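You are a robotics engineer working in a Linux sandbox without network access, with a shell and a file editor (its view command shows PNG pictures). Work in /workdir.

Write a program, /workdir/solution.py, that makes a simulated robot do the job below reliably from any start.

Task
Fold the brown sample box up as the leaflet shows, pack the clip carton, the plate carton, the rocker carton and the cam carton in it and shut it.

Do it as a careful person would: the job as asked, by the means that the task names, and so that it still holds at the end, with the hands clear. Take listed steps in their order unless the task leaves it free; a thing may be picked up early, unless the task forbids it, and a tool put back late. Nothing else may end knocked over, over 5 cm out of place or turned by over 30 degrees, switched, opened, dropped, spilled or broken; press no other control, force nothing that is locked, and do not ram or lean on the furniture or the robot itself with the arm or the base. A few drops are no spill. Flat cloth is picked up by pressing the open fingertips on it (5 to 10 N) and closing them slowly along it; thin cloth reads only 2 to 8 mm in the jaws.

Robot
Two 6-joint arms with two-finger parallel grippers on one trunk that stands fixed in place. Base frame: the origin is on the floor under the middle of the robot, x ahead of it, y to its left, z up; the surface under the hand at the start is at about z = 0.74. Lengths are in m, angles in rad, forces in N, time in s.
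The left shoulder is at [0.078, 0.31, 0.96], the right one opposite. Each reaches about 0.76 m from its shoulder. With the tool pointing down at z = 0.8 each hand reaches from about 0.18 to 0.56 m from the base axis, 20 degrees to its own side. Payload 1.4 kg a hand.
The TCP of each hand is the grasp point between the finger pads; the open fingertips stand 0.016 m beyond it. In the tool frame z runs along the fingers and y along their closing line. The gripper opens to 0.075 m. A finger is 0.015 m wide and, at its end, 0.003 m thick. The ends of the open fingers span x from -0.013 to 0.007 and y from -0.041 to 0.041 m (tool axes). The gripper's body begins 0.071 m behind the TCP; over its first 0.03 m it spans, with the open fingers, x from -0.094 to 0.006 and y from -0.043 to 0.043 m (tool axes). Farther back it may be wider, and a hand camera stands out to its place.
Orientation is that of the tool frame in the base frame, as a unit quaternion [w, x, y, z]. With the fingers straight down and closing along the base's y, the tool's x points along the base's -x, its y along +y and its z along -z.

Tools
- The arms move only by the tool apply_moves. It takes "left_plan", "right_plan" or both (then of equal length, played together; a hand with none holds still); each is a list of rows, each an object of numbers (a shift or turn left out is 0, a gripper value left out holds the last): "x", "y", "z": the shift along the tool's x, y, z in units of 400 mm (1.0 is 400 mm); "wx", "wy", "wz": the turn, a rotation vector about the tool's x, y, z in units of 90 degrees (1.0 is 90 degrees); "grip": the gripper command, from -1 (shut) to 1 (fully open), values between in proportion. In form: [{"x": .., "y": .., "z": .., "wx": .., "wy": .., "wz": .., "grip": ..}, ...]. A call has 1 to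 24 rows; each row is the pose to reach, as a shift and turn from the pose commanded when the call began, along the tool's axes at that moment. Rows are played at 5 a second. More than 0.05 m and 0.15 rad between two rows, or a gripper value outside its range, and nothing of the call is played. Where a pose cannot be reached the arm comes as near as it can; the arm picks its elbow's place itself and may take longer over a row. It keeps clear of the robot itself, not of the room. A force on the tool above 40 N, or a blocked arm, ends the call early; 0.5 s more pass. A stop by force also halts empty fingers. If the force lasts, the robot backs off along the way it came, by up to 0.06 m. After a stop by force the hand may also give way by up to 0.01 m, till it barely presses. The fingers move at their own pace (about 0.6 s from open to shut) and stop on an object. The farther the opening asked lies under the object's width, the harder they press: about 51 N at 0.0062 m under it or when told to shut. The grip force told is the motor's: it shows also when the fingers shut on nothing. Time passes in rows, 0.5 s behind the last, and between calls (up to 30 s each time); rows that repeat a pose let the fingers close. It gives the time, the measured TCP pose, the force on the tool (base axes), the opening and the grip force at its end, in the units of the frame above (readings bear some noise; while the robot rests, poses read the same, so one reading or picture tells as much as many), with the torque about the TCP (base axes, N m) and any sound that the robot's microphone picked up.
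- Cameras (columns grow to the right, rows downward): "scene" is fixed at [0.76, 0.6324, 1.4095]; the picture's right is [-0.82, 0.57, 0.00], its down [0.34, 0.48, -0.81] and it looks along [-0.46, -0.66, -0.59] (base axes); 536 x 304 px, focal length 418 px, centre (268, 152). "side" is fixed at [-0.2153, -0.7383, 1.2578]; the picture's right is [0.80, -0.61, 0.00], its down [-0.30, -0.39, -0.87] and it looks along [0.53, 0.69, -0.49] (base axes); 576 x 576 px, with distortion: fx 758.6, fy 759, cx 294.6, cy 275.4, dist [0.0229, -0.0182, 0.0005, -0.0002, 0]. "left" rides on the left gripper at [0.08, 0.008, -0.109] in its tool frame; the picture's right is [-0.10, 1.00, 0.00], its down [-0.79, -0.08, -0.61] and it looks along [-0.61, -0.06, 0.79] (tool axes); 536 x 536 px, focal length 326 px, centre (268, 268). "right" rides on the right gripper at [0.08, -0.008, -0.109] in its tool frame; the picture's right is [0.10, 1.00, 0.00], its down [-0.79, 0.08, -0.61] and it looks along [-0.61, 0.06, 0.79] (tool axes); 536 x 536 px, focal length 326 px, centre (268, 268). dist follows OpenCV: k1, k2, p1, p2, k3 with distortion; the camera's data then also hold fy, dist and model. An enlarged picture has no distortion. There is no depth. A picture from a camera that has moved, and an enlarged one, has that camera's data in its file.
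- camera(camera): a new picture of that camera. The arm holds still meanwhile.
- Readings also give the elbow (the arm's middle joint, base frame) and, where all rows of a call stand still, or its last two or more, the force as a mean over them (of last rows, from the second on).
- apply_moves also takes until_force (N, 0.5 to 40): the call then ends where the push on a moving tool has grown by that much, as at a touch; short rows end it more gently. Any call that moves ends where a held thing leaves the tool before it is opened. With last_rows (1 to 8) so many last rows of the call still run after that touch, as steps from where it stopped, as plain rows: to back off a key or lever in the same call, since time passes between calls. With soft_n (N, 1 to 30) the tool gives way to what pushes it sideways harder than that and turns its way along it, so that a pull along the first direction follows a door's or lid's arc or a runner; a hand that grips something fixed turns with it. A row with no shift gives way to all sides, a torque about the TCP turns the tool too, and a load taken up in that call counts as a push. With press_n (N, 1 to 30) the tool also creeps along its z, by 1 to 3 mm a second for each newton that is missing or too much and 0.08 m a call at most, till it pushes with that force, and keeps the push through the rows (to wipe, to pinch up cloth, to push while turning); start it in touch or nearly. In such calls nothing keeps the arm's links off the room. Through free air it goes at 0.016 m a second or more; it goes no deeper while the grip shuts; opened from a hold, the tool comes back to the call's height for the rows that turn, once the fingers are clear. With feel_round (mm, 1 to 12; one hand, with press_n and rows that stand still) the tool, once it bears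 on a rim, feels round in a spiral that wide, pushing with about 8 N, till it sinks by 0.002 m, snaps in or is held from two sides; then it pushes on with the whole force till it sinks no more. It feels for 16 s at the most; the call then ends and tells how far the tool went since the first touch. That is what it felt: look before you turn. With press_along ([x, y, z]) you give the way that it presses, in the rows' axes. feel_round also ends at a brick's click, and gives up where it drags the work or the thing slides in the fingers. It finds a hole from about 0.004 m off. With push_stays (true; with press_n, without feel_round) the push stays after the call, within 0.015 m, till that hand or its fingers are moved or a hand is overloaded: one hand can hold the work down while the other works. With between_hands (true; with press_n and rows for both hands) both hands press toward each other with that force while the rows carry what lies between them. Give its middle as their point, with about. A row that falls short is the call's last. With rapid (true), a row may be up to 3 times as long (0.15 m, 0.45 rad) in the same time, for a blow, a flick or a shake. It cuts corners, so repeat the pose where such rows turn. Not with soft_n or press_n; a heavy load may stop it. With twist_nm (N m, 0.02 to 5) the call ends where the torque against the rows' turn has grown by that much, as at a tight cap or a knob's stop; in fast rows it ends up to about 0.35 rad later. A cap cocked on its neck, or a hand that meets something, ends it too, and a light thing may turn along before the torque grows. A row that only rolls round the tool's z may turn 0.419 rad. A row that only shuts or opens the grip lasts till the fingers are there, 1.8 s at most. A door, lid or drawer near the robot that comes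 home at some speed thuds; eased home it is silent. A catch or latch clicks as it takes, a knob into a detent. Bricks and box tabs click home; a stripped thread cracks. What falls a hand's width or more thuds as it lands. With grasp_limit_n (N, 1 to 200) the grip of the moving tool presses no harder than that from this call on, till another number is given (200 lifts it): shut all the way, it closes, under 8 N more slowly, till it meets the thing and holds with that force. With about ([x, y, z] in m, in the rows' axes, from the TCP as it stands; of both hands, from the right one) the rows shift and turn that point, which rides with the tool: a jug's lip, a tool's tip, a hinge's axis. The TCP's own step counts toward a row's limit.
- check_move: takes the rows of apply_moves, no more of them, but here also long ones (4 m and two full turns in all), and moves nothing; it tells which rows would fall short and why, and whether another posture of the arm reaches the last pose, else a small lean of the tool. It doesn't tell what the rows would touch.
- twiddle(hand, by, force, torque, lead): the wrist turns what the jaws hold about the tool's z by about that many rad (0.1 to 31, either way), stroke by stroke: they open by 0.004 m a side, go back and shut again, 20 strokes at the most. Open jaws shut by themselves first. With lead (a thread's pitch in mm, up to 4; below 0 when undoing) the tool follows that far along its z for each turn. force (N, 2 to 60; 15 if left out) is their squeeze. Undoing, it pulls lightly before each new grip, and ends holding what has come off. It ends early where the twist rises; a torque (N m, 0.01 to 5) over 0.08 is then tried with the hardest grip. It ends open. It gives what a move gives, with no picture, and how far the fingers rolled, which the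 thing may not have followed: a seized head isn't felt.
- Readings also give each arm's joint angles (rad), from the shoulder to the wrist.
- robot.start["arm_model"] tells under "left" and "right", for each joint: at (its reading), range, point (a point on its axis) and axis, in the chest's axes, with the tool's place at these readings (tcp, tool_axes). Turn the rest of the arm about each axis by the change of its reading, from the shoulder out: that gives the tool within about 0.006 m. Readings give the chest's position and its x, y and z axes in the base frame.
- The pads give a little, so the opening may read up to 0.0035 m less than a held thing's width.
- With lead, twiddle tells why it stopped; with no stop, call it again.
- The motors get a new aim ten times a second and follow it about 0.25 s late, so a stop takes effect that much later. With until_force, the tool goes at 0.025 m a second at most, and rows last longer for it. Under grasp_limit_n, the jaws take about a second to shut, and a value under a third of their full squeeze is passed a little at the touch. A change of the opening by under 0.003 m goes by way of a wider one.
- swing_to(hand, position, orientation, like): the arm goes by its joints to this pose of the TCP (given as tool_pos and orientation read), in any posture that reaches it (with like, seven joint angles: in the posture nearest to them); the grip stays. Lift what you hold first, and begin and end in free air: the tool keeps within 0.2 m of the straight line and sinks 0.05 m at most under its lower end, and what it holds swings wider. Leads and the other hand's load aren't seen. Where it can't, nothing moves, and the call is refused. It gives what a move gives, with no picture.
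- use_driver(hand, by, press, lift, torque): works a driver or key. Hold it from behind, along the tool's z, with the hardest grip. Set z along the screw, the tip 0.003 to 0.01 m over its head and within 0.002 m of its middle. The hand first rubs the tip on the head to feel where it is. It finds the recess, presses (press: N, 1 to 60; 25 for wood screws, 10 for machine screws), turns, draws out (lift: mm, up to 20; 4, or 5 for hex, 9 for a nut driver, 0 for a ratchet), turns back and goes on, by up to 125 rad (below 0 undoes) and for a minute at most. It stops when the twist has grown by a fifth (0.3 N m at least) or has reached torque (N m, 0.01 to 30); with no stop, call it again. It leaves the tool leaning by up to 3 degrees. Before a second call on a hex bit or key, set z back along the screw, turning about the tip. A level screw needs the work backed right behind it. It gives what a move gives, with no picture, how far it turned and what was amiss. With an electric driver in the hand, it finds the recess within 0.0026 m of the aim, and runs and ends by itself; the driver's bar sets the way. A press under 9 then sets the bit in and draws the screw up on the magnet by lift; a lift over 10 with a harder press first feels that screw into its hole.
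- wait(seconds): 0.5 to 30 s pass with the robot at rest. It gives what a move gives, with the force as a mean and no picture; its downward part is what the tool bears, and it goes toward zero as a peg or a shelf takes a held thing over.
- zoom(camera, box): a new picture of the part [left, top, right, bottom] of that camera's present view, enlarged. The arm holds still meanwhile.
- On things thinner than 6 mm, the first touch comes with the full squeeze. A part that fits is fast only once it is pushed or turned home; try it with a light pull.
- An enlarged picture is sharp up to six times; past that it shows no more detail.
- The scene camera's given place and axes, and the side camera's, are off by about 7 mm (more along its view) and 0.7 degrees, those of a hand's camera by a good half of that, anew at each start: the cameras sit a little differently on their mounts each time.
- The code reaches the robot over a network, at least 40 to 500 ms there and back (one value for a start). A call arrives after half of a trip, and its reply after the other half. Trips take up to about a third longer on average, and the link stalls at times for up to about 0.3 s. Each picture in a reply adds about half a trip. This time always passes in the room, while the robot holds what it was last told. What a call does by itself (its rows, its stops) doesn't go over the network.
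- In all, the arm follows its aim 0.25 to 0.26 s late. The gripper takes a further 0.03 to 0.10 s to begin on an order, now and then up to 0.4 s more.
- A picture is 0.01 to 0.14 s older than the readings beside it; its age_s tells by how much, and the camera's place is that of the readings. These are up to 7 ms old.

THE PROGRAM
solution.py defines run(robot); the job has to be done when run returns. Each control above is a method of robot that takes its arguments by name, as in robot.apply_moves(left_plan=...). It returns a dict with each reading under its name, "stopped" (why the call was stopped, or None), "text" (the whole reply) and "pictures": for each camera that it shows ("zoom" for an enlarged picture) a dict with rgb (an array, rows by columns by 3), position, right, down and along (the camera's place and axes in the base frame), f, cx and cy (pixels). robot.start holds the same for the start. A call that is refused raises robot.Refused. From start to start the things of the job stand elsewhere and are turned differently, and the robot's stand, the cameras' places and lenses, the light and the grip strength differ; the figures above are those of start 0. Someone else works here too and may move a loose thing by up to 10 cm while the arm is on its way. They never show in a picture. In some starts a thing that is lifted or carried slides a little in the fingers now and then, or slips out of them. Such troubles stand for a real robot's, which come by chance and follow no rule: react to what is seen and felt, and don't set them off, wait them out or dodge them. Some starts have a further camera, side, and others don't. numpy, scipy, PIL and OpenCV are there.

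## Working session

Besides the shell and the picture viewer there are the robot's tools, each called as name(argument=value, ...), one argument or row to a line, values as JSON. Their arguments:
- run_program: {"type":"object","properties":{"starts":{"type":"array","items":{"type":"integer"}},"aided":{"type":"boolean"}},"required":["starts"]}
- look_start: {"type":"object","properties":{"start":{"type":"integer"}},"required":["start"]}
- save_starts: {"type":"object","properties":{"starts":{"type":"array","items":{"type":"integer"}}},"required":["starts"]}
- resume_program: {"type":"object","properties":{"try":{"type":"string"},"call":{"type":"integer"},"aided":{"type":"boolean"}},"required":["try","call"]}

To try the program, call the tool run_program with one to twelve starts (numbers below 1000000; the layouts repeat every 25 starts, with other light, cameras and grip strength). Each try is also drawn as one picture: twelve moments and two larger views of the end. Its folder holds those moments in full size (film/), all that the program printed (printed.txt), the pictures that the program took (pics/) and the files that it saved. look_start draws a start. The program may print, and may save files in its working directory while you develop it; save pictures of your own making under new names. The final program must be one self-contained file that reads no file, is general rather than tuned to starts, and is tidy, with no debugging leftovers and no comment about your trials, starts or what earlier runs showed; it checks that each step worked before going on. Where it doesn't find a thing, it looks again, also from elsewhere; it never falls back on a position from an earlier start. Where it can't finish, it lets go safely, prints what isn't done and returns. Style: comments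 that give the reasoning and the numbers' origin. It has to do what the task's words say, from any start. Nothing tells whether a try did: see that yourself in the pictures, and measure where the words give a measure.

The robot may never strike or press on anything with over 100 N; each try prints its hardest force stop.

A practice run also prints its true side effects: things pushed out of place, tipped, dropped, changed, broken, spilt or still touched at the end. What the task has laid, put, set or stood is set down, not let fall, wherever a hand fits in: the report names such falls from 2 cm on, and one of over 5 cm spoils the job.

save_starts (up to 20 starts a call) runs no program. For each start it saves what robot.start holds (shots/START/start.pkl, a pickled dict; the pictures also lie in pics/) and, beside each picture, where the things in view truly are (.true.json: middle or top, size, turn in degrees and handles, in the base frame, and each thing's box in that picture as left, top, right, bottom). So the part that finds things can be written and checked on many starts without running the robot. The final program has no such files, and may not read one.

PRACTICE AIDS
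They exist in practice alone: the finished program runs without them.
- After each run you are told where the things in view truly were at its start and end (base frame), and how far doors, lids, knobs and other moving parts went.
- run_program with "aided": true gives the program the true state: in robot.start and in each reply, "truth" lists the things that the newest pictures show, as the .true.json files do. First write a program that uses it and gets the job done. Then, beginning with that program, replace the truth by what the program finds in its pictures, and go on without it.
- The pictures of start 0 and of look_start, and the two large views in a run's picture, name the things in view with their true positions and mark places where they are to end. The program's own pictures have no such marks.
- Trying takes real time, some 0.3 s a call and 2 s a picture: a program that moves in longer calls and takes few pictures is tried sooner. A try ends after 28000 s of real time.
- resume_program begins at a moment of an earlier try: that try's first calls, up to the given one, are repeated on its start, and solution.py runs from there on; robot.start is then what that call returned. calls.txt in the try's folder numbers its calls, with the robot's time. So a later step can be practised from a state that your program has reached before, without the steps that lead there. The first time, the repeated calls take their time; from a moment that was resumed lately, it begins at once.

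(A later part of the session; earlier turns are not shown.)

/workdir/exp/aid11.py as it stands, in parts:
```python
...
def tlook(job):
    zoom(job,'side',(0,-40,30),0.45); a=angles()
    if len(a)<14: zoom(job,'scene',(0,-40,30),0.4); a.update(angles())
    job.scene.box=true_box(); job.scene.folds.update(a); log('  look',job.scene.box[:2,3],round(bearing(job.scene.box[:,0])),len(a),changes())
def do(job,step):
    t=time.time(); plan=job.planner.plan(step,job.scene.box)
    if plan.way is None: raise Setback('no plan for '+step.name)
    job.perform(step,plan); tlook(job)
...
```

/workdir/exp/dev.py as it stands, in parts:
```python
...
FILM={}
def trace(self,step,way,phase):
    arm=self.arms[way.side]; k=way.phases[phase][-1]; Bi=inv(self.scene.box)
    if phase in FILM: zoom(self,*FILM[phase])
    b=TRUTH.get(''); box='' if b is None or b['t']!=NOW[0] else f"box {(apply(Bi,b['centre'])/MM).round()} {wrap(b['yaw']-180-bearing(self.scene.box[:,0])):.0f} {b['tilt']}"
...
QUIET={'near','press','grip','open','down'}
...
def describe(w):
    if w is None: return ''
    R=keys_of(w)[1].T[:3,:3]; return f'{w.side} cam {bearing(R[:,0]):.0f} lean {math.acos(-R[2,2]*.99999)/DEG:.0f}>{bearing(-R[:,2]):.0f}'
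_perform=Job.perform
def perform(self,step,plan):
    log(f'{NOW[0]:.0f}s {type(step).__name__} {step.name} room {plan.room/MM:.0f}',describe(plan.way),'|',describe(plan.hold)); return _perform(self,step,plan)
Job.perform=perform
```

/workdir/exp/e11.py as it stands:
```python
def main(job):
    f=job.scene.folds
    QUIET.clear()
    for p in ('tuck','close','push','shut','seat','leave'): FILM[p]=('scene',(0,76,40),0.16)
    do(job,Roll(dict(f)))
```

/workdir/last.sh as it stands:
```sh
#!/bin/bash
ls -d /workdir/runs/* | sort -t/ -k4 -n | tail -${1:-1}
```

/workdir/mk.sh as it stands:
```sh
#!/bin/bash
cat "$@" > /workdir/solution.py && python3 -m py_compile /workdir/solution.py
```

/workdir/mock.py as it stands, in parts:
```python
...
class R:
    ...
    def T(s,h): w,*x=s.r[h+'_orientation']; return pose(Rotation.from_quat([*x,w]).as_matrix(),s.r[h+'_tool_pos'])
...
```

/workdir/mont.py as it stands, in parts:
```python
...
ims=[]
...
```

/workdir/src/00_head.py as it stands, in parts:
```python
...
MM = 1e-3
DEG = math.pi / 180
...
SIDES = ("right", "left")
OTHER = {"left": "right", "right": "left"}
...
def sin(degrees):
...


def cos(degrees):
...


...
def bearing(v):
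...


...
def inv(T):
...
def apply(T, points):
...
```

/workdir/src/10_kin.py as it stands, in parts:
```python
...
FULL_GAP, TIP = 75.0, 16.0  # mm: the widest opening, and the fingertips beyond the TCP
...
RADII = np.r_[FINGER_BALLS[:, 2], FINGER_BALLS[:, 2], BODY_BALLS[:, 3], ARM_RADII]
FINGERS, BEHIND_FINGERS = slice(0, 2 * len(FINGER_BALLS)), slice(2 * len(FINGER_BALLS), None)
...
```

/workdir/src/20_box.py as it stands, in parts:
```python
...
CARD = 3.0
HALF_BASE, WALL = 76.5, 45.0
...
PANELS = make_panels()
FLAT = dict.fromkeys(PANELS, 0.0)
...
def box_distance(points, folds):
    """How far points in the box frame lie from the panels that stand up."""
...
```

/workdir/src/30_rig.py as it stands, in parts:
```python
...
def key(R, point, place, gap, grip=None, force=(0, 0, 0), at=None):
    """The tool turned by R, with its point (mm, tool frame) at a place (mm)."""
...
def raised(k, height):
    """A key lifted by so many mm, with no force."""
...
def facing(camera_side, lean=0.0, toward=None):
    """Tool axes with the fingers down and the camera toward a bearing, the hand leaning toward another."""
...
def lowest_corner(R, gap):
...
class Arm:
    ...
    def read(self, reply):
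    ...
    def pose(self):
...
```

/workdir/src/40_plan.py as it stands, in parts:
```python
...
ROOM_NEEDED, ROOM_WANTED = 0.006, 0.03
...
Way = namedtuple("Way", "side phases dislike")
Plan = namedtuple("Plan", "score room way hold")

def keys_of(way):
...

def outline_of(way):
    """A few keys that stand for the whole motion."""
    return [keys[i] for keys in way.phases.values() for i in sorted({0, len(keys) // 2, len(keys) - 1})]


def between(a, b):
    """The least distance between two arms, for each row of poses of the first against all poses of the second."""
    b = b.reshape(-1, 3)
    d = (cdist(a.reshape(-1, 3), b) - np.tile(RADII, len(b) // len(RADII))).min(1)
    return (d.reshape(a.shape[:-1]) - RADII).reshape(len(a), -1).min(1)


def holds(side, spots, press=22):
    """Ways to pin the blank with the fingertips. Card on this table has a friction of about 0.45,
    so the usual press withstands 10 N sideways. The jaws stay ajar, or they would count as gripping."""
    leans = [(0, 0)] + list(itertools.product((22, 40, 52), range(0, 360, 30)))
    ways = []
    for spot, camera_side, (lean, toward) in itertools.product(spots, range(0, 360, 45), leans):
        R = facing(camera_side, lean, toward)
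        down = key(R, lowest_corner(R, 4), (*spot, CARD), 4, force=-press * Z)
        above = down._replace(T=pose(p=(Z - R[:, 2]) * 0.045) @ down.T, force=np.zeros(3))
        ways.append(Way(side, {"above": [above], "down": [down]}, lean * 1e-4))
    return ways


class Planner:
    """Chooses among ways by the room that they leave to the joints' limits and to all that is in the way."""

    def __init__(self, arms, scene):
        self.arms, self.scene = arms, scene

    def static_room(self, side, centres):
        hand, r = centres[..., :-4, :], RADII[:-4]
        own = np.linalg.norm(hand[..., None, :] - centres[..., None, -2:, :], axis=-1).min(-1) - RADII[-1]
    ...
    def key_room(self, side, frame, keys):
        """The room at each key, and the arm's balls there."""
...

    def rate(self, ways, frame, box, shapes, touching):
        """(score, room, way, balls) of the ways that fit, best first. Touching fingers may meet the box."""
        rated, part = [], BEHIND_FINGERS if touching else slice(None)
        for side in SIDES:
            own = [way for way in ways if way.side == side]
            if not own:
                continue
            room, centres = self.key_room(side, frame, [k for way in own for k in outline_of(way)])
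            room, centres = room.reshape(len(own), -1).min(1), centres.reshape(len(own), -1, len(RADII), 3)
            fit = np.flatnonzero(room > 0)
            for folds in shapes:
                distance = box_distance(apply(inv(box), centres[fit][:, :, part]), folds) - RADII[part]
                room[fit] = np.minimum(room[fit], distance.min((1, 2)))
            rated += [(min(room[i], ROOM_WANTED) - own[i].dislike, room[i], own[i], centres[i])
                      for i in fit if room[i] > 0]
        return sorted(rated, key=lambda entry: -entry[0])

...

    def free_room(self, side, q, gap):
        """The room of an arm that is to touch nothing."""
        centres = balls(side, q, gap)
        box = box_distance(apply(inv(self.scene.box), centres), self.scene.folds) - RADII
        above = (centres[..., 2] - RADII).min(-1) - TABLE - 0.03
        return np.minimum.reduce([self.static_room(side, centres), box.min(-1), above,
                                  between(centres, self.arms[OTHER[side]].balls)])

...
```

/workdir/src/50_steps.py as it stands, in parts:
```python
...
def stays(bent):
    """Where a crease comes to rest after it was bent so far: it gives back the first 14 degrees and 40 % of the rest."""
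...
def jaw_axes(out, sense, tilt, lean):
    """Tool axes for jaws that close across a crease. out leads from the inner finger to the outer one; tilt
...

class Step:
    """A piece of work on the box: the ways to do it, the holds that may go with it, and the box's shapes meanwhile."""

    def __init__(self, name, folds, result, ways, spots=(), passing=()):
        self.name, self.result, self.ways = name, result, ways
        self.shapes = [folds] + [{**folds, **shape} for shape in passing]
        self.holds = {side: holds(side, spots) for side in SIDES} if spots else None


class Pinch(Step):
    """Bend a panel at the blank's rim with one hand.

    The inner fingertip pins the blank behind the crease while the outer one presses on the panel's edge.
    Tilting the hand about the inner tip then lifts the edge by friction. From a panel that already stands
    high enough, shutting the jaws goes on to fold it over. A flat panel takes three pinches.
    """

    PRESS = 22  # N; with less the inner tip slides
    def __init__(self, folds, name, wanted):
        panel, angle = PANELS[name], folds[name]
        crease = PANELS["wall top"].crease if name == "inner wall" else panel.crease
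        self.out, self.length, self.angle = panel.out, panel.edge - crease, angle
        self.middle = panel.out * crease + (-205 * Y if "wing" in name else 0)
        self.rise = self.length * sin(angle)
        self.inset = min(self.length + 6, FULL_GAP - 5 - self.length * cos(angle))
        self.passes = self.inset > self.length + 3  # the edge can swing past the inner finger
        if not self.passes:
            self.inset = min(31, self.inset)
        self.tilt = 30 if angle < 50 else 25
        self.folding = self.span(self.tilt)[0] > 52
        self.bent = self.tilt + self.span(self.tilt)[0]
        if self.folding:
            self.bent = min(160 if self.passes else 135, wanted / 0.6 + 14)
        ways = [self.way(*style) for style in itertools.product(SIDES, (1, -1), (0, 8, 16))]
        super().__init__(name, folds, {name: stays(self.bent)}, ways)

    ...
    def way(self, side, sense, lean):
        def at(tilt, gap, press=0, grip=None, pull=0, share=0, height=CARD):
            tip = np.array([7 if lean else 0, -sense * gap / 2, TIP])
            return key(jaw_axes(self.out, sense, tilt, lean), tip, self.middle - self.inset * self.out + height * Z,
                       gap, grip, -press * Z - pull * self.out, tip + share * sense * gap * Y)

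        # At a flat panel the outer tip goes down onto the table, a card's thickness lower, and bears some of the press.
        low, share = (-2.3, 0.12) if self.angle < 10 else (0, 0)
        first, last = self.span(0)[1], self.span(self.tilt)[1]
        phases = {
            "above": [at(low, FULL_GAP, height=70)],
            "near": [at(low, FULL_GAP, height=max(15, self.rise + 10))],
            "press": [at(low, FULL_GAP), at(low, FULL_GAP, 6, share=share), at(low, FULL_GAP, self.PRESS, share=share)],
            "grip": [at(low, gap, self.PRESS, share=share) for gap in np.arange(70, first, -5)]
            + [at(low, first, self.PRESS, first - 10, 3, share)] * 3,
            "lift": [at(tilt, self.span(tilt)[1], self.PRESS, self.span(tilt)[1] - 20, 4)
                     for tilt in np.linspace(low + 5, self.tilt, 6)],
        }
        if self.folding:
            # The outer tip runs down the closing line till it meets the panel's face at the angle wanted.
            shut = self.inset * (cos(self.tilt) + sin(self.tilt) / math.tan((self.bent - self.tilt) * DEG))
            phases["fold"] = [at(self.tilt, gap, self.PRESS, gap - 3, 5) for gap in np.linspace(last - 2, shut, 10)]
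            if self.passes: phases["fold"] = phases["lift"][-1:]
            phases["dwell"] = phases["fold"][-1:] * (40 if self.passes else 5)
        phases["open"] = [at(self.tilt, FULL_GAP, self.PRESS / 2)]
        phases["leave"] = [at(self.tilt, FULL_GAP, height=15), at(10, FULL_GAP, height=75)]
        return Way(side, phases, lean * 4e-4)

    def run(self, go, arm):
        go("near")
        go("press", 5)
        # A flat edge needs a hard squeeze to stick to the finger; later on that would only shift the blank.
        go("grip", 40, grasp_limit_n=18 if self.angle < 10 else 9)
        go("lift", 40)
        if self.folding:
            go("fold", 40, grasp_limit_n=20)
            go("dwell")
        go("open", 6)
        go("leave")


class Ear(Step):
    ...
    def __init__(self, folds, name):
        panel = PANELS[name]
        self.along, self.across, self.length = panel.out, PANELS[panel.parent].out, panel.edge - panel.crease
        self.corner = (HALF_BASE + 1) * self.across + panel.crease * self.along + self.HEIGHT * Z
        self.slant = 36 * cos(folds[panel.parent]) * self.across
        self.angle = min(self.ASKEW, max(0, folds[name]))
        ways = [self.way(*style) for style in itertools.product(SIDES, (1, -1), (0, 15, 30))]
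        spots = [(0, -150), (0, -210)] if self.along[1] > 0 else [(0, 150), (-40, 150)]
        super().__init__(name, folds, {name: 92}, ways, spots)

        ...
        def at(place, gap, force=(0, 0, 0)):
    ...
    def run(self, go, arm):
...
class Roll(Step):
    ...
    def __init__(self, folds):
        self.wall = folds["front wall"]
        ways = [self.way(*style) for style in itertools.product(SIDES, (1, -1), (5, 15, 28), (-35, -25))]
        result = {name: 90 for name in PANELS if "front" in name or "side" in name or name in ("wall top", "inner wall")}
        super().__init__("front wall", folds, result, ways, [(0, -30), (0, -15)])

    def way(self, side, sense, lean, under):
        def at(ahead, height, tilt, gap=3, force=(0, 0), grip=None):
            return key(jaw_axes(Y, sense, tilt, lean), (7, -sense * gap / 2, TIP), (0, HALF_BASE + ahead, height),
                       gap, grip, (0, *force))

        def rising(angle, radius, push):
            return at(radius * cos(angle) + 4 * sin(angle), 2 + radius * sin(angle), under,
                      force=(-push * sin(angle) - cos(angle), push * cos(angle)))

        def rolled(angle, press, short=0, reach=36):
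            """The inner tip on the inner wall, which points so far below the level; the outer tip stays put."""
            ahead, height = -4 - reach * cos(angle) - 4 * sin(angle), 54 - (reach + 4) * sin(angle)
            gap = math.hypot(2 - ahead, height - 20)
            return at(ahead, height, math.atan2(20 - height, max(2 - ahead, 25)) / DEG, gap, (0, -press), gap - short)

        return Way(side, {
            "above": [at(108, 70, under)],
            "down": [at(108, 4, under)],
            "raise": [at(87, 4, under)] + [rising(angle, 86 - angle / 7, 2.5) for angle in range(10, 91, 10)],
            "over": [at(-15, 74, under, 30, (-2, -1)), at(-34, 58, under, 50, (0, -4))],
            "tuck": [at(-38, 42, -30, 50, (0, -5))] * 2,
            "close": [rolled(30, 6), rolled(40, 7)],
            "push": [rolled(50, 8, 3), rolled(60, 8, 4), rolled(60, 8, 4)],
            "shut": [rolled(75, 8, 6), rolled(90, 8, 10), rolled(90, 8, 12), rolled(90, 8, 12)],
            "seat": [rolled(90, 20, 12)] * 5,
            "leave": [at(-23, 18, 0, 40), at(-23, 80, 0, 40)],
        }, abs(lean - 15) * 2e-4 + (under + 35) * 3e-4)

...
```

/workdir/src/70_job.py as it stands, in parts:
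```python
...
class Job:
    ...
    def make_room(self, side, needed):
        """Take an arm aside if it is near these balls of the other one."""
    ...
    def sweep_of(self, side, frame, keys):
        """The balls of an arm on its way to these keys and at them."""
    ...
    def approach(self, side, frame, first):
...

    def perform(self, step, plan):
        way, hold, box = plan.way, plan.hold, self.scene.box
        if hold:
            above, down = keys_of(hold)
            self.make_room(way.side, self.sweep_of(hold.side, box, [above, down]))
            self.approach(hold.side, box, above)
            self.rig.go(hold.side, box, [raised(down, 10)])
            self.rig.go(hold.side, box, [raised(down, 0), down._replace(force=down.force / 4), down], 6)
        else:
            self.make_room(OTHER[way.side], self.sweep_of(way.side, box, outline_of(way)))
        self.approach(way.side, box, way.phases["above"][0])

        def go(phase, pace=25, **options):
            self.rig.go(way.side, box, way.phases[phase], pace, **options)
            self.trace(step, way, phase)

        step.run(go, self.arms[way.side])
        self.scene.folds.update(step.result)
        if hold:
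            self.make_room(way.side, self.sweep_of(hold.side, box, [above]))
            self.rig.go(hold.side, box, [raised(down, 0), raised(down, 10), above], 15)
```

View /workdir/v/m.png

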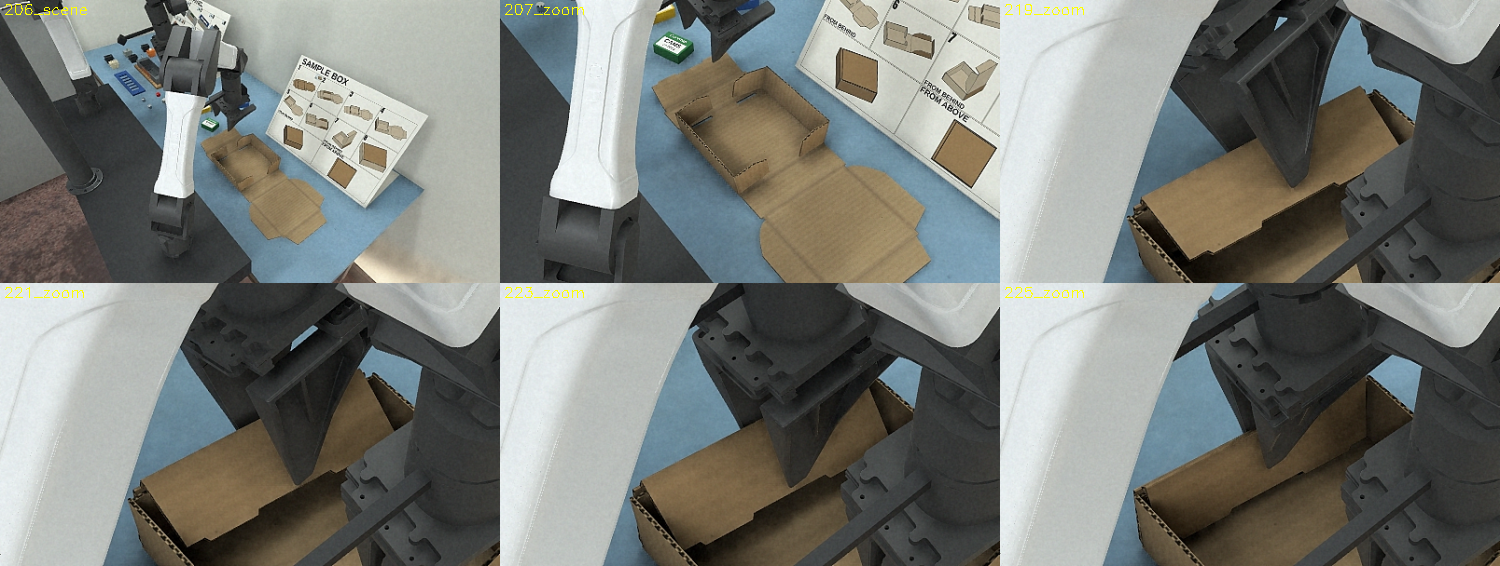

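```bash
cd /workdir && python3 - <<'E'
s=open('src/40_plan.py').read()
s=s.replace('Plan = namedtuple("Plan", "score room way hold")','''# What the other hand does meanwhile: its ways to press, during which phases, and the box's shape then.
Help = namedtuple("Help", "ways phases folds")
Plan = namedtuple("Plan", "score room way helps")''')
old=s[s.index("def outline_of(way):"):s.index("def between(a, b):")]
new='''def outline_of(way):
    """A few keys that stand for the whole motion, each with the name of its phase."""
    return [(phase, keys[i]) for phase, keys in way.phases.items() for i in sorted({0, len(keys) // 2, len(keys) - 1})]


'''
s=s.replace(old,new)
old=s[s.index("def holds(side, spots, press=22):"):s.index("class Planner:")]
new='''def pressing(side, R, point, place, press, dislike):
    """The way to press down with the fingertips. The jaws stay ajar, or they would count as gripping."""
    down = key(R, point, place, 4, force=-press * Z)
    above = down._replace(T=pose(p=(Z - R[:, 2]) * (48 - place[2] / 2) * MM) @ down.T, force=np.zeros(3))
    return Way(side, {"above": [above], "down": [down]}, dislike)


def pins(spots):
    """Ways to pin the blank. Card on this table has a friction of about 0.45, so 22 N withstand 10 N sideways."""
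    leans = [(0, 0)] + list(itertools.product((22, 40, 52), range(0, 360, 30)))
    ways = []
    for spot, camera_side, (lean, toward) in itertools.product(spots, range(0, 360, 45), leans):
        R = facing(camera_side, lean, toward)
        ways += [pressing(side, R, lowest_corner(R, 4), (*spot, CARD), 22, lean * 1e-4) for side in SIDES]
    return ways


'''
s=s.replace(old,new)
old=s[s.index("    def rate(self, ways, frame, box, shapes, touching):"):s.index("    def free_room(self, side, q, gap):")]
new='''    def rate(self, ways, side, frame, box, folds, touching):
        """(score, room, way, balls) of one hand's ways that fit. Fingers that are touching may meet the box."""
        own, part = [way for way in ways if way.side == side], BEHIND_FINGERS if touching else slice(None)
        if not own:
            return []
        room, centres = self.key_room(side, frame, [k for way in own for _, k in outline_of(way)])
        room, centres = room.reshape(len(own), -1).min(1), centres.reshape(len(own), -1, len(RADII), 3)
        fit = np.flatnonzero(room > 0)
        distance = box_distance(apply(inv(box), centres[fit][:, :, part]), folds) - RADII[part]
        room[fit] = np.minimum(room[fit], distance.min((1, 2)))
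        return [(min(room[i], ROOM_WANTED) - own[i].dislike, room[i], own[i], centres[i]) for i in fit if room[i] > 0]

    def plan(self, step, box):
        """The best way to do a step if the box lies so, with the other hand's part in it."""
        best, helpers = Plan(-1.0, -1.0, None, []), {}
        rated = [entry for side in SIDES for entry in self.rate(step.ways, side, box, box, step.folds, True)]
        for score, room, way, centres in sorted(rated, key=lambda entry: -entry[0]):
            if score <= best.score:
                break
            other, chosen = OTHER[way.side], []
            if other not in helpers:
                helpers[other] = [self.rate(h.ways, other, box, box, h.folds, False) for h in step.helps]
            if not all(helpers[other]):
                continue
            for h, entries in zip(step.helps, helpers[other]):
                meanwhile = [h.phases is None or phase in h.phases for phase, _ in outline_of(way)]
                rooms = between(np.array([entry[3][-1] for entry in entries]), centres[meanwhile]) - 0.005
                rooms = np.minimum(rooms, [entry[1] for entry in entries])
                i = np.argmax(np.minimum(rooms, ROOM_WANTED) - [entry[2].dislike for entry in entries])
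                room = min(room, rooms[i])
                chosen.append(entries[i][2])
            score = min(room, ROOM_WANTED) - sum(w.dislike for w in [way] + chosen)
            if score > best.score:
                best = Plan(score, room, way, chosen)
        return best

'''
s=s.replace(old,new)
open('src/40_plan.py','w').write(s)

s=open('src/50_steps.py').read()
old=s[s.index("class Step:"):s.index("class Pinch(Step):")]
new='''class Step:
    """A piece of work on the box: its folds before, those that change, the ways to do it and the help it needs."""

    def __init__(self, name, folds, result, ways, helps=()):
        self.name, self.folds, self.result, self.ways, self.helps = name, folds, result, ways, helps


'''
s=s.replace(old,new)
s=s.replace("{name: 92}, ways, spots)","{name: 88}, ways, [Help(pins(spots), None, folds)])")
s=s.replace("def run(self, go, arm):","def run(self, hands):").replace('        go("','        hands.go("').replace('            go("','            hands.go("')
s=s.replace('''        super().__init__("front wall", folds, result, ways, [(0, -30), (0, -15)])''','''        # The fingertips' long side lies across the wall's top, so that they can't miss it.
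        seats = [pressing(side, facing(camera_side, lean, 0), (0, 0, TIP), (x, HALF_BASE - 5, WALL + 4), 30, abs(lean) * 2e-4)
                 for side, camera_side, lean, x in itertools.product(SIDES, (-130, -110, -90, -70, -50, 50, 70, 90, 110, 130),
                                                                     range(-45, 46, 15), (-58, 58))]
        helps = [Help(pins([(0, -30), (0, -15)]), None, folds), Help(seats, ["held"], FLAT)]
        super().__init__("front wall", folds, result, ways, helps)''')
s=s.replace("(5, 15, 28), (-35, -25))]","(5, 15, 28), (-35, -25), (-40, 0, 40))]").replace("def way(self, side, sense, lean, under):","def way(self, side, sense, lean, under, x):").replace("(0, HALF_BASE + ahead, height),\n                       gap, grip, (0, *force))","(x, HALF_BASE + ahead, height),\n                       gap, grip, (0, *force))")
s=s.replace('''            "seat": [rolled(90, 20, 12)] * 5,
            "leave": [at(-23, 18, 0, 40), at(-23, 80, 0, 40)],''','''            "held": [at(-8.5, 22, 3, 10, (0, -4), 0)] * 2,
            "open": [at(-40, 22, 0, FULL_GAP)],
            "leave": [at(-40, 50, 0, FULL_GAP), at(-20, 100, 0, FULL_GAP)],''')
s=s.replace('''        hands.go("seat", 4)
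''','''        hands.go("held", 4, grasp_limit_n=25)
        hands.press(1)
        hands.go("held", 4, grasp_limit_n=8)
        hands.let_up()
        hands.go("open", 6)
''')
open('src/50_steps.py','w').write(s)

s=open('src/70_job.py').read()
old=s[s.index("    def perform(self, step, plan):"):]
new='''    def perform(self, step, plan):
        hands, way, box = Hands(self, step, plan), plan.way, self.scene.box
        if plan.helps:
            self.make_room(way.side, self.sweep_of(OTHER[way.side], box, keys_of(plan.helps[0])))
            hands.press(0)
        else:
            self.make_room(OTHER[way.side], self.sweep_of(way.side, box, [k for _, k in outline_of(way)]))
        self.approach(way.side, box, way.phases["above"][0])
        step.run(hands)
        self.scene.folds.update(step.result)
        if hands.pressing:
            self.make_room(way.side, self.sweep_of(OTHER[way.side], box, keys_of(hands.pressing)[:1]))
            hands.let_up()


class Hands:
    """Both hands at work on one step."""

    def __init__(self, job, step, plan):
        self.job, self.rig, self.step, self.plan, self.frame = job, job.rig, step, plan, job.scene.box
        self.arm, self.pressing = job.arms[plan.way.side], None

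    def go(self, phase, pace=25, **options):
        self.rig.go(self.arm.side, self.frame, self.plan.way.phases[phase], pace, **options)
        self.job.trace(self.step, self.plan.way, phase)

    def press(self, which):
        self.let_up()
        self.pressing = way = self.plan.helps[which]
        above, down = keys_of(way)
        self.job.approach(way.side, self.frame, above)
        self.rig.go(way.side, self.frame, [raised(down, 10)])
        self.rig.go(way.side, self.frame, [raised(down, 0), down._replace(force=down.force / 4), down], 6)

    def let_up(self):
        way, self.pressing = self.pressing, None
        if way:
            above, down = keys_of(way)
            self.rig.go(way.side, self.frame, [raised(down, 0), raised(down, 10), above], 15)


'''
s=s.replace(old,new)
open('src/70_job.py','w').write(s)
s=open('exp/dev.py').read()
s=s.replace("describe(plan.hold))","*map(describe,plan.helps))").replace("{bearing(-R[:,2]):.0f}'","{bearing(-R[:,2]):.0f} x{keys_of(w)[1].T[0,3]/MM:.0f}'")
open('exp/dev.py','w').write(s)
E
sed -i "s/for p in (.*): FILM/for p in ('shut','held','open','leave'): FILM/; s/0.16)/0.3)/" exp/e11.py
./mk.sh src/*.py exp/dev.py exp/aid11.py exp/e11.py; python3 mock.py 11 "{'left side':81,'right side':81,'left back ear':88,'right back ear':88}" "(0.377,-0.136,0)" | tail -4
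```

```text
0s Roll front wall room 6 Lcam -163 lean 44>133 x-41 | Rcam 178 lean 22>-120 x3 Rcam 130 lean 0>-180 x58
cpu 0.7390666007995605
```

resume_program(
  try="030_start11",
  call=165,
  aided=true,
)

```text
start 11: the program ran to its end; ended at 429 s after 35 calls; force stops 0; side effects: none; picture: runs/034_start11/film.png
truly, at the start (base frame, m): brown sample box middle [0.326, -0.135, 0.741], turned 179.0 degrees; clip carton middle [0.424, 0.205, 0.75], turned -6.0 degrees; brown sample box inside top [0.326, -0.136, 0.743], turned 179.0 degrees; plate carton middle [0.568, 0.138, 0.75], turned 155.0 degrees; rocker carton middle [0.296, 0.133, 0.75], turned -175.0 degrees; cam carton middle [0.393, 0.101, 0.75], turned -72.0 degrees; brown sample box right front ear middle [0.228, -0.032, 0.741], turned to -0.0 degrees (shut 90.0, open 0.0); rocker middle [0.405, 0.303, 0.747], turned -84.0 degrees; brown sample box front wall middle [0.327, -0.035, 0.741], turned to -0.0 degrees (shut 90.0, open 0.0); brown sample box wall top middle [0.328, -0.01, 0.741], turned to -0.0 degrees (shut 90.0, open 0.0); dimmer knob middle [0.33, 0.35, 0.747], turned -90.0 degrees; brown sample box right side middle [0.227, -0.134, 0.741], turned to 0.0 degrees (shut 90.0, open 0.0); brown sample box inner wall middle [0.328, 0.016, 0.741], turned to 0.0 degrees (shut 90.0, open 0.0); rocker middle [0.405, 0.359, 0.747], turned -94.0 degrees; lamp lens middle [0.33, 0.41, 0.746], turned -90.0 degrees; rocker middle [0.405, 0.415, 0.747], turned -87.0 degrees
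truly, at the end (base frame, m): brown sample box middle [0.377, -0.135, 0.741], turned 179.0 degrees; clip carton middle [0.424, 0.205, 0.75], turned -6.0 degrees; brown sample box inside top [0.377, -0.137, 0.743], turned 179.0 degrees; plate carton middle [0.568, 0.138, 0.75], turned 155.0 degrees; rocker carton middle [0.296, 0.133, 0.75], turned -175.0 degrees; cam carton middle [0.393, 0.101, 0.75], turned -72.0 degrees; brown sample box wall top middle [0.379, -0.062, 0.787], turned to 77.7 degrees (shut 90.0, open 0.0); brown sample box right front ear middle [0.33, -0.061, 0.765], turned to 89.6 degrees (shut 90.0, open 0.0); brown sample box left front ear middle [0.427, -0.063, 0.765], turned to 89.6 degrees (shut 90.0, open 0.0); brown sample box inner wall middle [0.379, -0.066, 0.766], turned to 101.2 degrees (shut 90.0, open 0.0); brown sample box front wall middle [0.379, -0.059, 0.764], turned to 89.5 degrees (shut 90.0, open 0.0); brown sample box left side middle [0.454, -0.137, 0.764], turned to 88.8 degrees (shut 90.0, open 0.0); brown sample box right side middle [0.3, -0.134, 0.764], turned to 88.8 degrees (shut 90.0, open 0.0); brown sample box left back ear middle [0.427, -0.212, 0.764], turned to 84.5 degrees (shut 90.0, open 0.0); brown sample box right back ear middle [0.324, -0.207, 0.764], turned to 90.5 degrees (shut 90.0, open 0.0); brown sample box back wall middle [0.375, -0.235, 0.742], turned to 0.0 degrees (shut 90.0, open 0.0)
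truly, parts that move: brown sample box right front ear turns from 90 (shut) to 0 (open) degrees: -0 at the start, -0 to 91.5 on the way, 89.6 at the end; brown sample box front wall turns from 90 (shut) to 0 (open) degrees: -0 at the start, -0 to 90.8 on the way, 89.5 at the end; brown sample box wall top turns from 90 (shut) to 0 (open) degrees: -0 at the start, -0 to 79.7 on the way, 77.7 at the end; brown sample box right side turns from 90 (shut) to 0 (open) degrees: 0 at the start, 0 to 88.8 on the way, 88.8 at the end; brown sample box inner wall turns from 90 (shut) to 0 (open) degrees: 0 at the start, 0 to 124.7 on the way, 101.2 at the end; brown sample box left front ear turns from 90 (shut) to 0 (open) degrees: 87.6 at the start, 87.5 to 91.7 on the way, 89.6 at the end; brown sample box left side turns from 90 (shut) to 0 (open) degrees: 80.7 at the start, 80.6 to 88.8 on the way, 88.8 at the end; brown sample box left back ear turns from 90 (shut) to 0 (open) degrees: 84.5 at the start, 84.5 to 84.5 on the way, 84.5 at the end
```

```bash
cd /workdir && cat $(./last.sh)/log.txt; python3 mont.py - '' -7:-1 500
```

```text
  look [ 0.377 -0.136] -1 9 {inner wall: 20, wall top: 2, Lfront ear: 88, Rfront ear: 87, Lside: 81, Rside: 81, Lback ear: 84, Rback ear: 91}
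369s Roll front wall room 7 Lcam -163 lean 44>133 x-41 | Rcam -136 lean 22>-60 x4 Rcam 130 lean 0>-180 x58
   down: err [1. 0. 3.] gap 2/3 sq 0 F [0. 0. 3.] box [0. 0. 1.] 0 0 {}
   raise: err [ 2. -7. 11.] gap 2/3 sq 0 F [-1.  2.  0.] box [0. 0. 1.] 0 0 {inner wall: 34, wall top: 10, front wall: 74}
   over: err [ 1. -2.  5.] gap 50/50 sq 2 F [-0.  1.  4.] box [0. 0. 1.] 0 0 {inner wall: 59, wall top: 16, Lfront ear: 92, front wall: 90, Rfront ear: 92}
   tuck: err [ 0.  4. -1.] gap 50/50 sq 1 F [-0.  2.  4.] box [0. 0. 1.] 0 0 {inner wall: 98, Lfront ear: 90, Rfront ear: 90}
   close: err [ 1. -0.  5.] gap 37/37 sq 13 F [-3.  5. 10.] box [0. 0. 1.] 0 0 {inner wall: 107}
   push: err [ 1. -2.  9.] gap 29/27 sq 22 F [-1.  1. 10.] box [0. 0. 1.] 0 0 {inner wall: 112, wall top: 22, Lside: 84, Rside: 84}
   shut: err [ 0.  0. 11.] gap 12/12 sq 50 F [-1.  1. 12.] box [0. 0. 1.] 0 0 {inner wall: 124, wall top: 54, Lside: 87, Rside: 87}
   held: err [1. 0. 4.] gap 9/10 sq 26 F [ 3. -3.  6.] box [0. 0. 1.] 0 0 {inner wall: 121, wall top: 58}
  NOTE heard: click, click
   held: err [ 2. -0.  2.] gap 10/10 sq 10 F [ 0. -0.  4.] box [ 0. -1.  1.] 0 0 {inner wall: 101, wall top: 80, Lside: 89, Rside: 89}
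   open: err [-1.  1. -3.] gap 75/75 sq 0 F [ 0. -1.  0.] box [-0.  1.  1.] 0 0 {wall top: 78}
   leave: err [-3. -4. -8.] gap 75/75 sq 0 F [ 2. -4. -1.] box [-0.  1.  1.] 0 0 {}
  look [ 0.377 -0.135] -1 10 {}
runs/034_start11 6
```

View /workdir/v/m.png

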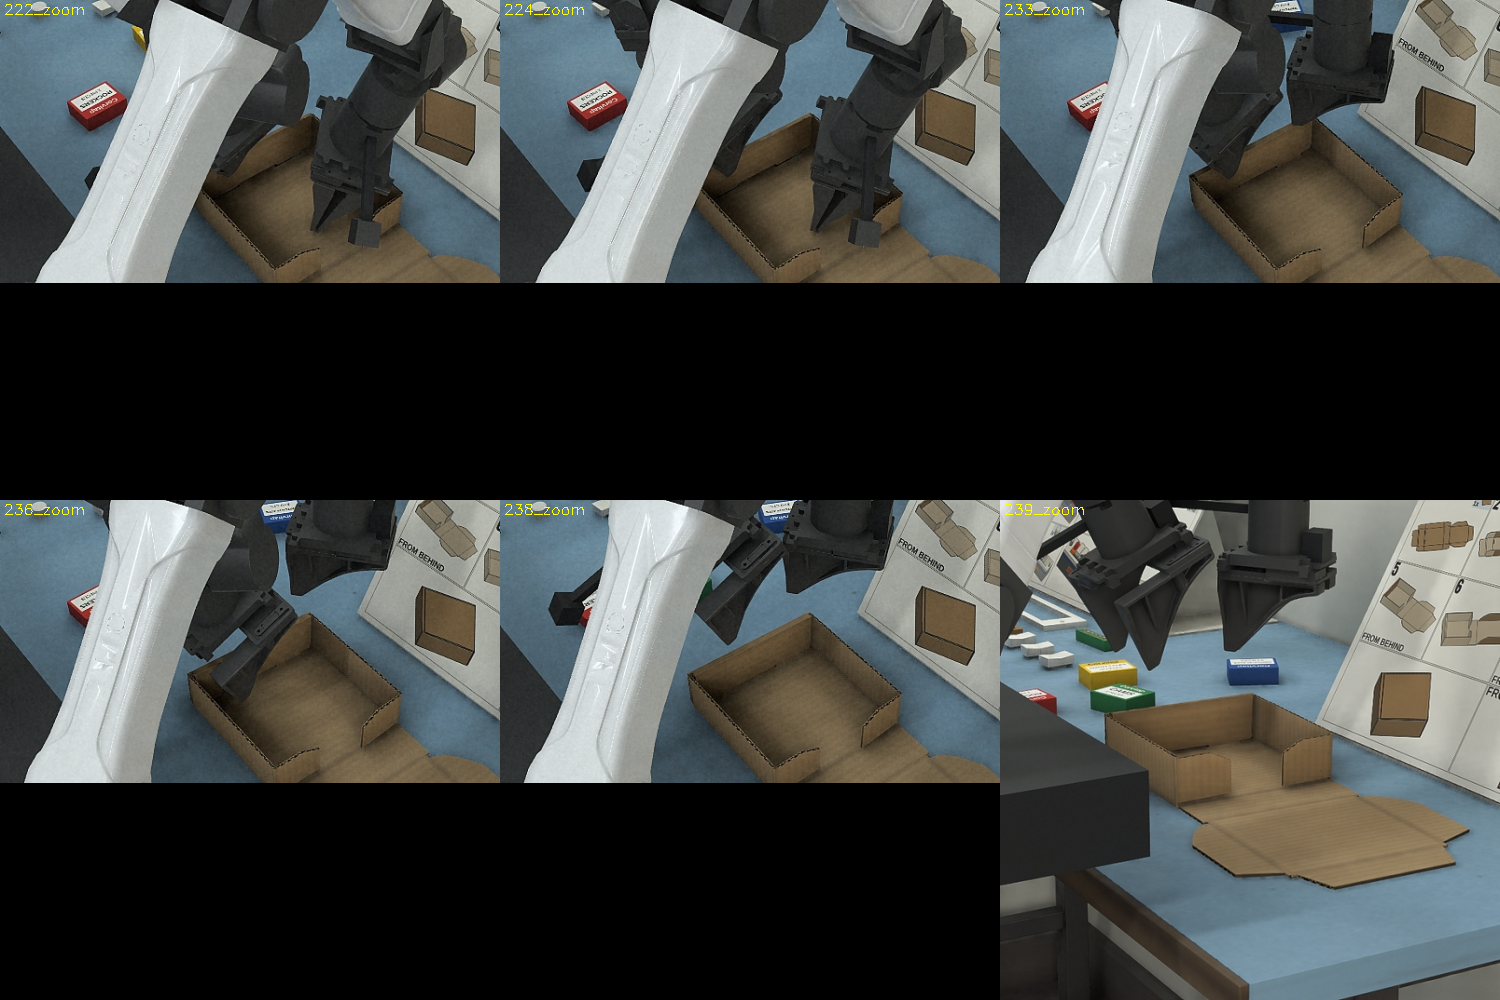

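```bash
cd /workdir && python3 - <<'E'
s=open('src/50_steps.py').read()
old=s[s.index("            shut = self.inset * (cos"):s.index('        phases["open"] = [at(self.tilt, FULL_GAP, self.PRESS / 2)]')]
new='''            shut = self.inset * (cos(self.tilt) + sin(self.tilt) / math.tan((min(self.bent, 150) - self.tilt) * DEG))
            fold = [at(self.tilt, gap, self.PRESS, gap - 3, 5) for gap in np.linspace(max(shut, last - 20), shut, 6)]
            if self.bent > 150:
                # From there it comes down on the panel.
                down = math.atan2(CARD + (self.inset - shut) * math.tan((180 - self.bent) * DEG), shut) / DEG
                fold += [at(tilt, shut - 3, self.PRESS, pull=2, share=0.3) for tilt in np.linspace(self.tilt, down, 5)]
            phases["fold"] = fold + fold[-1:] * 12
            phases["ease"] = fold[5:6]
'''
s=s.replace(old,new).replace("min(160 if self.passes","min(178 if self.passes").replace('hands.go("dwell")','hands.go("ease")')
s+='''def lid_point(back, lid, along, inward=0.0):
    """Where a point lies (y, z in mm) that is so far along the lid from its crease and so far off its inner face."""
    total = back + lid
    return np.array([-HALF_BASE - WALL * cos(back) - along * cos(total) + inward * sin(total),
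                     CARD / 2 + WALL * sin(back) + along * sin(total) + inward * cos(total)])


class LiftLid(Step):
    """Lift the lid by a wing, held so lightly that it swivels between the pads. That breaks the back wall's crease."""

    UP = 62

    def __init__(self, folds):
        ways = [self.way(*style) for style in itertools.product(SIDES, (1, -1), (90, -90), (0, 15))]
        super().__init__("back wall", folds, {"back wall": stays(self.UP)}, ways, [Help(pins([(0, 0), (0, 30)]), None, folds)])

    def way(self, side, wing, camera_side, lean):
        def at(angle, gap, pull=0):
            R = facing(camera_side, lean + angle / 4, 90)
            return key(R, (0, 0, 8), (wing * 72.3, *lid_point(angle, 0, 100, 22)), gap, gap if gap > 3 else 0,
                       pull * (Z * cos(angle) + Y * sin(angle)))

        return Way(side, {
            "above": [raised(at(0, 45), 60)],
            "down": [at(0, 45)],
            "grip": [at(0, 3)] * 3,
            "lift": [at(angle, 3, 1.3) for angle in np.linspace(5, self.UP, 9)],
            "lower": [at(angle, 3) for angle in np.linspace(self.UP - 8, stays(self.UP), 4)],
            "open": [at(stays(self.UP), 45)],
            "leave": [raised(at(stays(self.UP), 45), 55)],
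        }, lean * 2e-4)

    def run(self, hands):
        hands.go("down")
        hands.go("grip", 6, grasp_limit_n=10)
        hands.go("lift")
        hands.go("lower")
        hands.go("open", 10)
        hands.go("leave")


class Shut(Step):
    def __init__(self, folds):
        self.back = folds["back wall"]
        ways = [self.way(*style) for style in itertools.product(SIDES, (1, -1), (5, 20))]
        seats = [pressing(side, facing(camera_side, lean, 0), (0, 0, TIP), (x, HALF_BASE - 2, WALL + 3), 15, abs(lean) * 2e-4)
                 for side, camera_side, lean, x in itertools.product(SIDES, (-110, -90, -70, 70, 90, 110),
                                                                     range(-45, 46, 15), (-66, 66))]
        super().__init__("lid", folds, {"back wall": 90, "lid": 90}, ways, [Help(seats, None, {**FLAT, "back wall": 90, "lid": 55, "lid flap": 90})])

    def way(self, side, sense, lean):
        def at(back, lid, along, push=0, off=0):
            total = back + lid
            R = jaw_axes(-Y, sense, np.interp(total, (60, 150), (-40, -10)), lean)
            return key(R, (7, 0, TIP), (0, *lid_point(back, lid, along, -4 - off)), 4, force=push * (Y * sin(total) + Z * cos(total)))

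        return Way(side, {
            "above": [raised(at(self.back, 0, 175, off=15), 50)],
            "down": [at(self.back, 0, 175, off=20)],
            "raise": [at(angle, 0, np.interp(angle, (40, 80), (140, 120)), 1.3) for angle in np.linspace(self.back - 5, 90, 9)],
            "over": [at(90, angle, 115, 1.8) for angle in range(10, 41, 10)],
            "wings": [at(90, angle, 115, 1.8) for angle in range(45, 66, 5)],
            "flap": [at(90, 70, 100, 1.8), at(90, 80, 100, 2)],
            "home": [at(90, 90, 115, 8), at(90, 90, 150, 10)],
            "dwell": [at(90, 90, 150, 10)] * 40,
            "leave": [at(90, 90, 115, 0), raised(at(90, 90, 115), 60), raised(at(90, 90, 30), 140)],
        }, lean * 2e-4)

    def run(self, hands):
        for phase in ("down", "raise", "over", "wings"):
            hands.go(phase, 15)
        hands.let_up()
        for phase in ("flap", "home", "dwell"):
            hands.go(phase, 6)
        hands.go("leave")


'''
open('src/50_steps.py','w').write(s)
E
cat > exp/e12.py <<'E'
def main(job):
    f=job.scene.folds; f.update({n:90 for n in PANELS if 'lid' not in n and n not in('base','back wall')}); QUIET.update(['ease'])
    for n in ('left lid wing','right lid wing','lid flap'):
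        for i in range(5):
            s=Pinch(dict(f),n,90); do(job,s)
            if s.passes: break
    QUIET.clear()
    for p in ('lift','raise','over','wings','flap','dwell','leave'): FILM[p]=('side',(0,-60,70),0.35)
    do(job,LiftLid(dict(f)))
    do(job,Shut(dict(f)))
E
sed -i "s/zoom(job,'side',(0,-40,30),0.45)/zoom(job,'side',(0,-90,30),0.55)/" exp/aid11.py
./mk.sh src/*.py exp/dev.py exp/aid11.py exp/e12.py; python3 mock.py 11 "{}" "(0.377,-0.136,0)"; tail -1 runs/034_start11/calls.txt
```

```text
0s Pinch Llid wing room 23 Rcam 90 lean 2>-0 x79 |
16s Pinch Llid wing room 18 Rcam 90 lean 0>-180 x79 |
38s Pinch Llid wing room 21 Rcam 90 lean 0>-180 x67 |
62s Pinch Rlid wing room 16 Rcam 90 lean 2>-180 x-79 |
76s Pinch Rlid wing room 19 Rcam 90 lean 0>-180 x-79 |
97s Pinch Rlid wing room 22 Rcam 90 lean 0>-180 x-67 |
120s Pinch lid flap room 35 Rcam 180 lean 8>-164 x5 |
133s Pinch lid flap room 30 Rcam 180 lean 16>-180 x2 |
153s Pinch lid flap room 31 Rcam 180 lean 8>-180 x5 |
175s LiftLid back wall room 34 Rcam 90 lean 0>-180 x72 | Lcam 88 lean 22>120 x-1
201s Shut lid room -28 Rcam 177 lean 40>-98 x6 | Lcam -109 lean 15>-0 x-62
cpu 0.7008261680603027
200 428.6 s zoom
```

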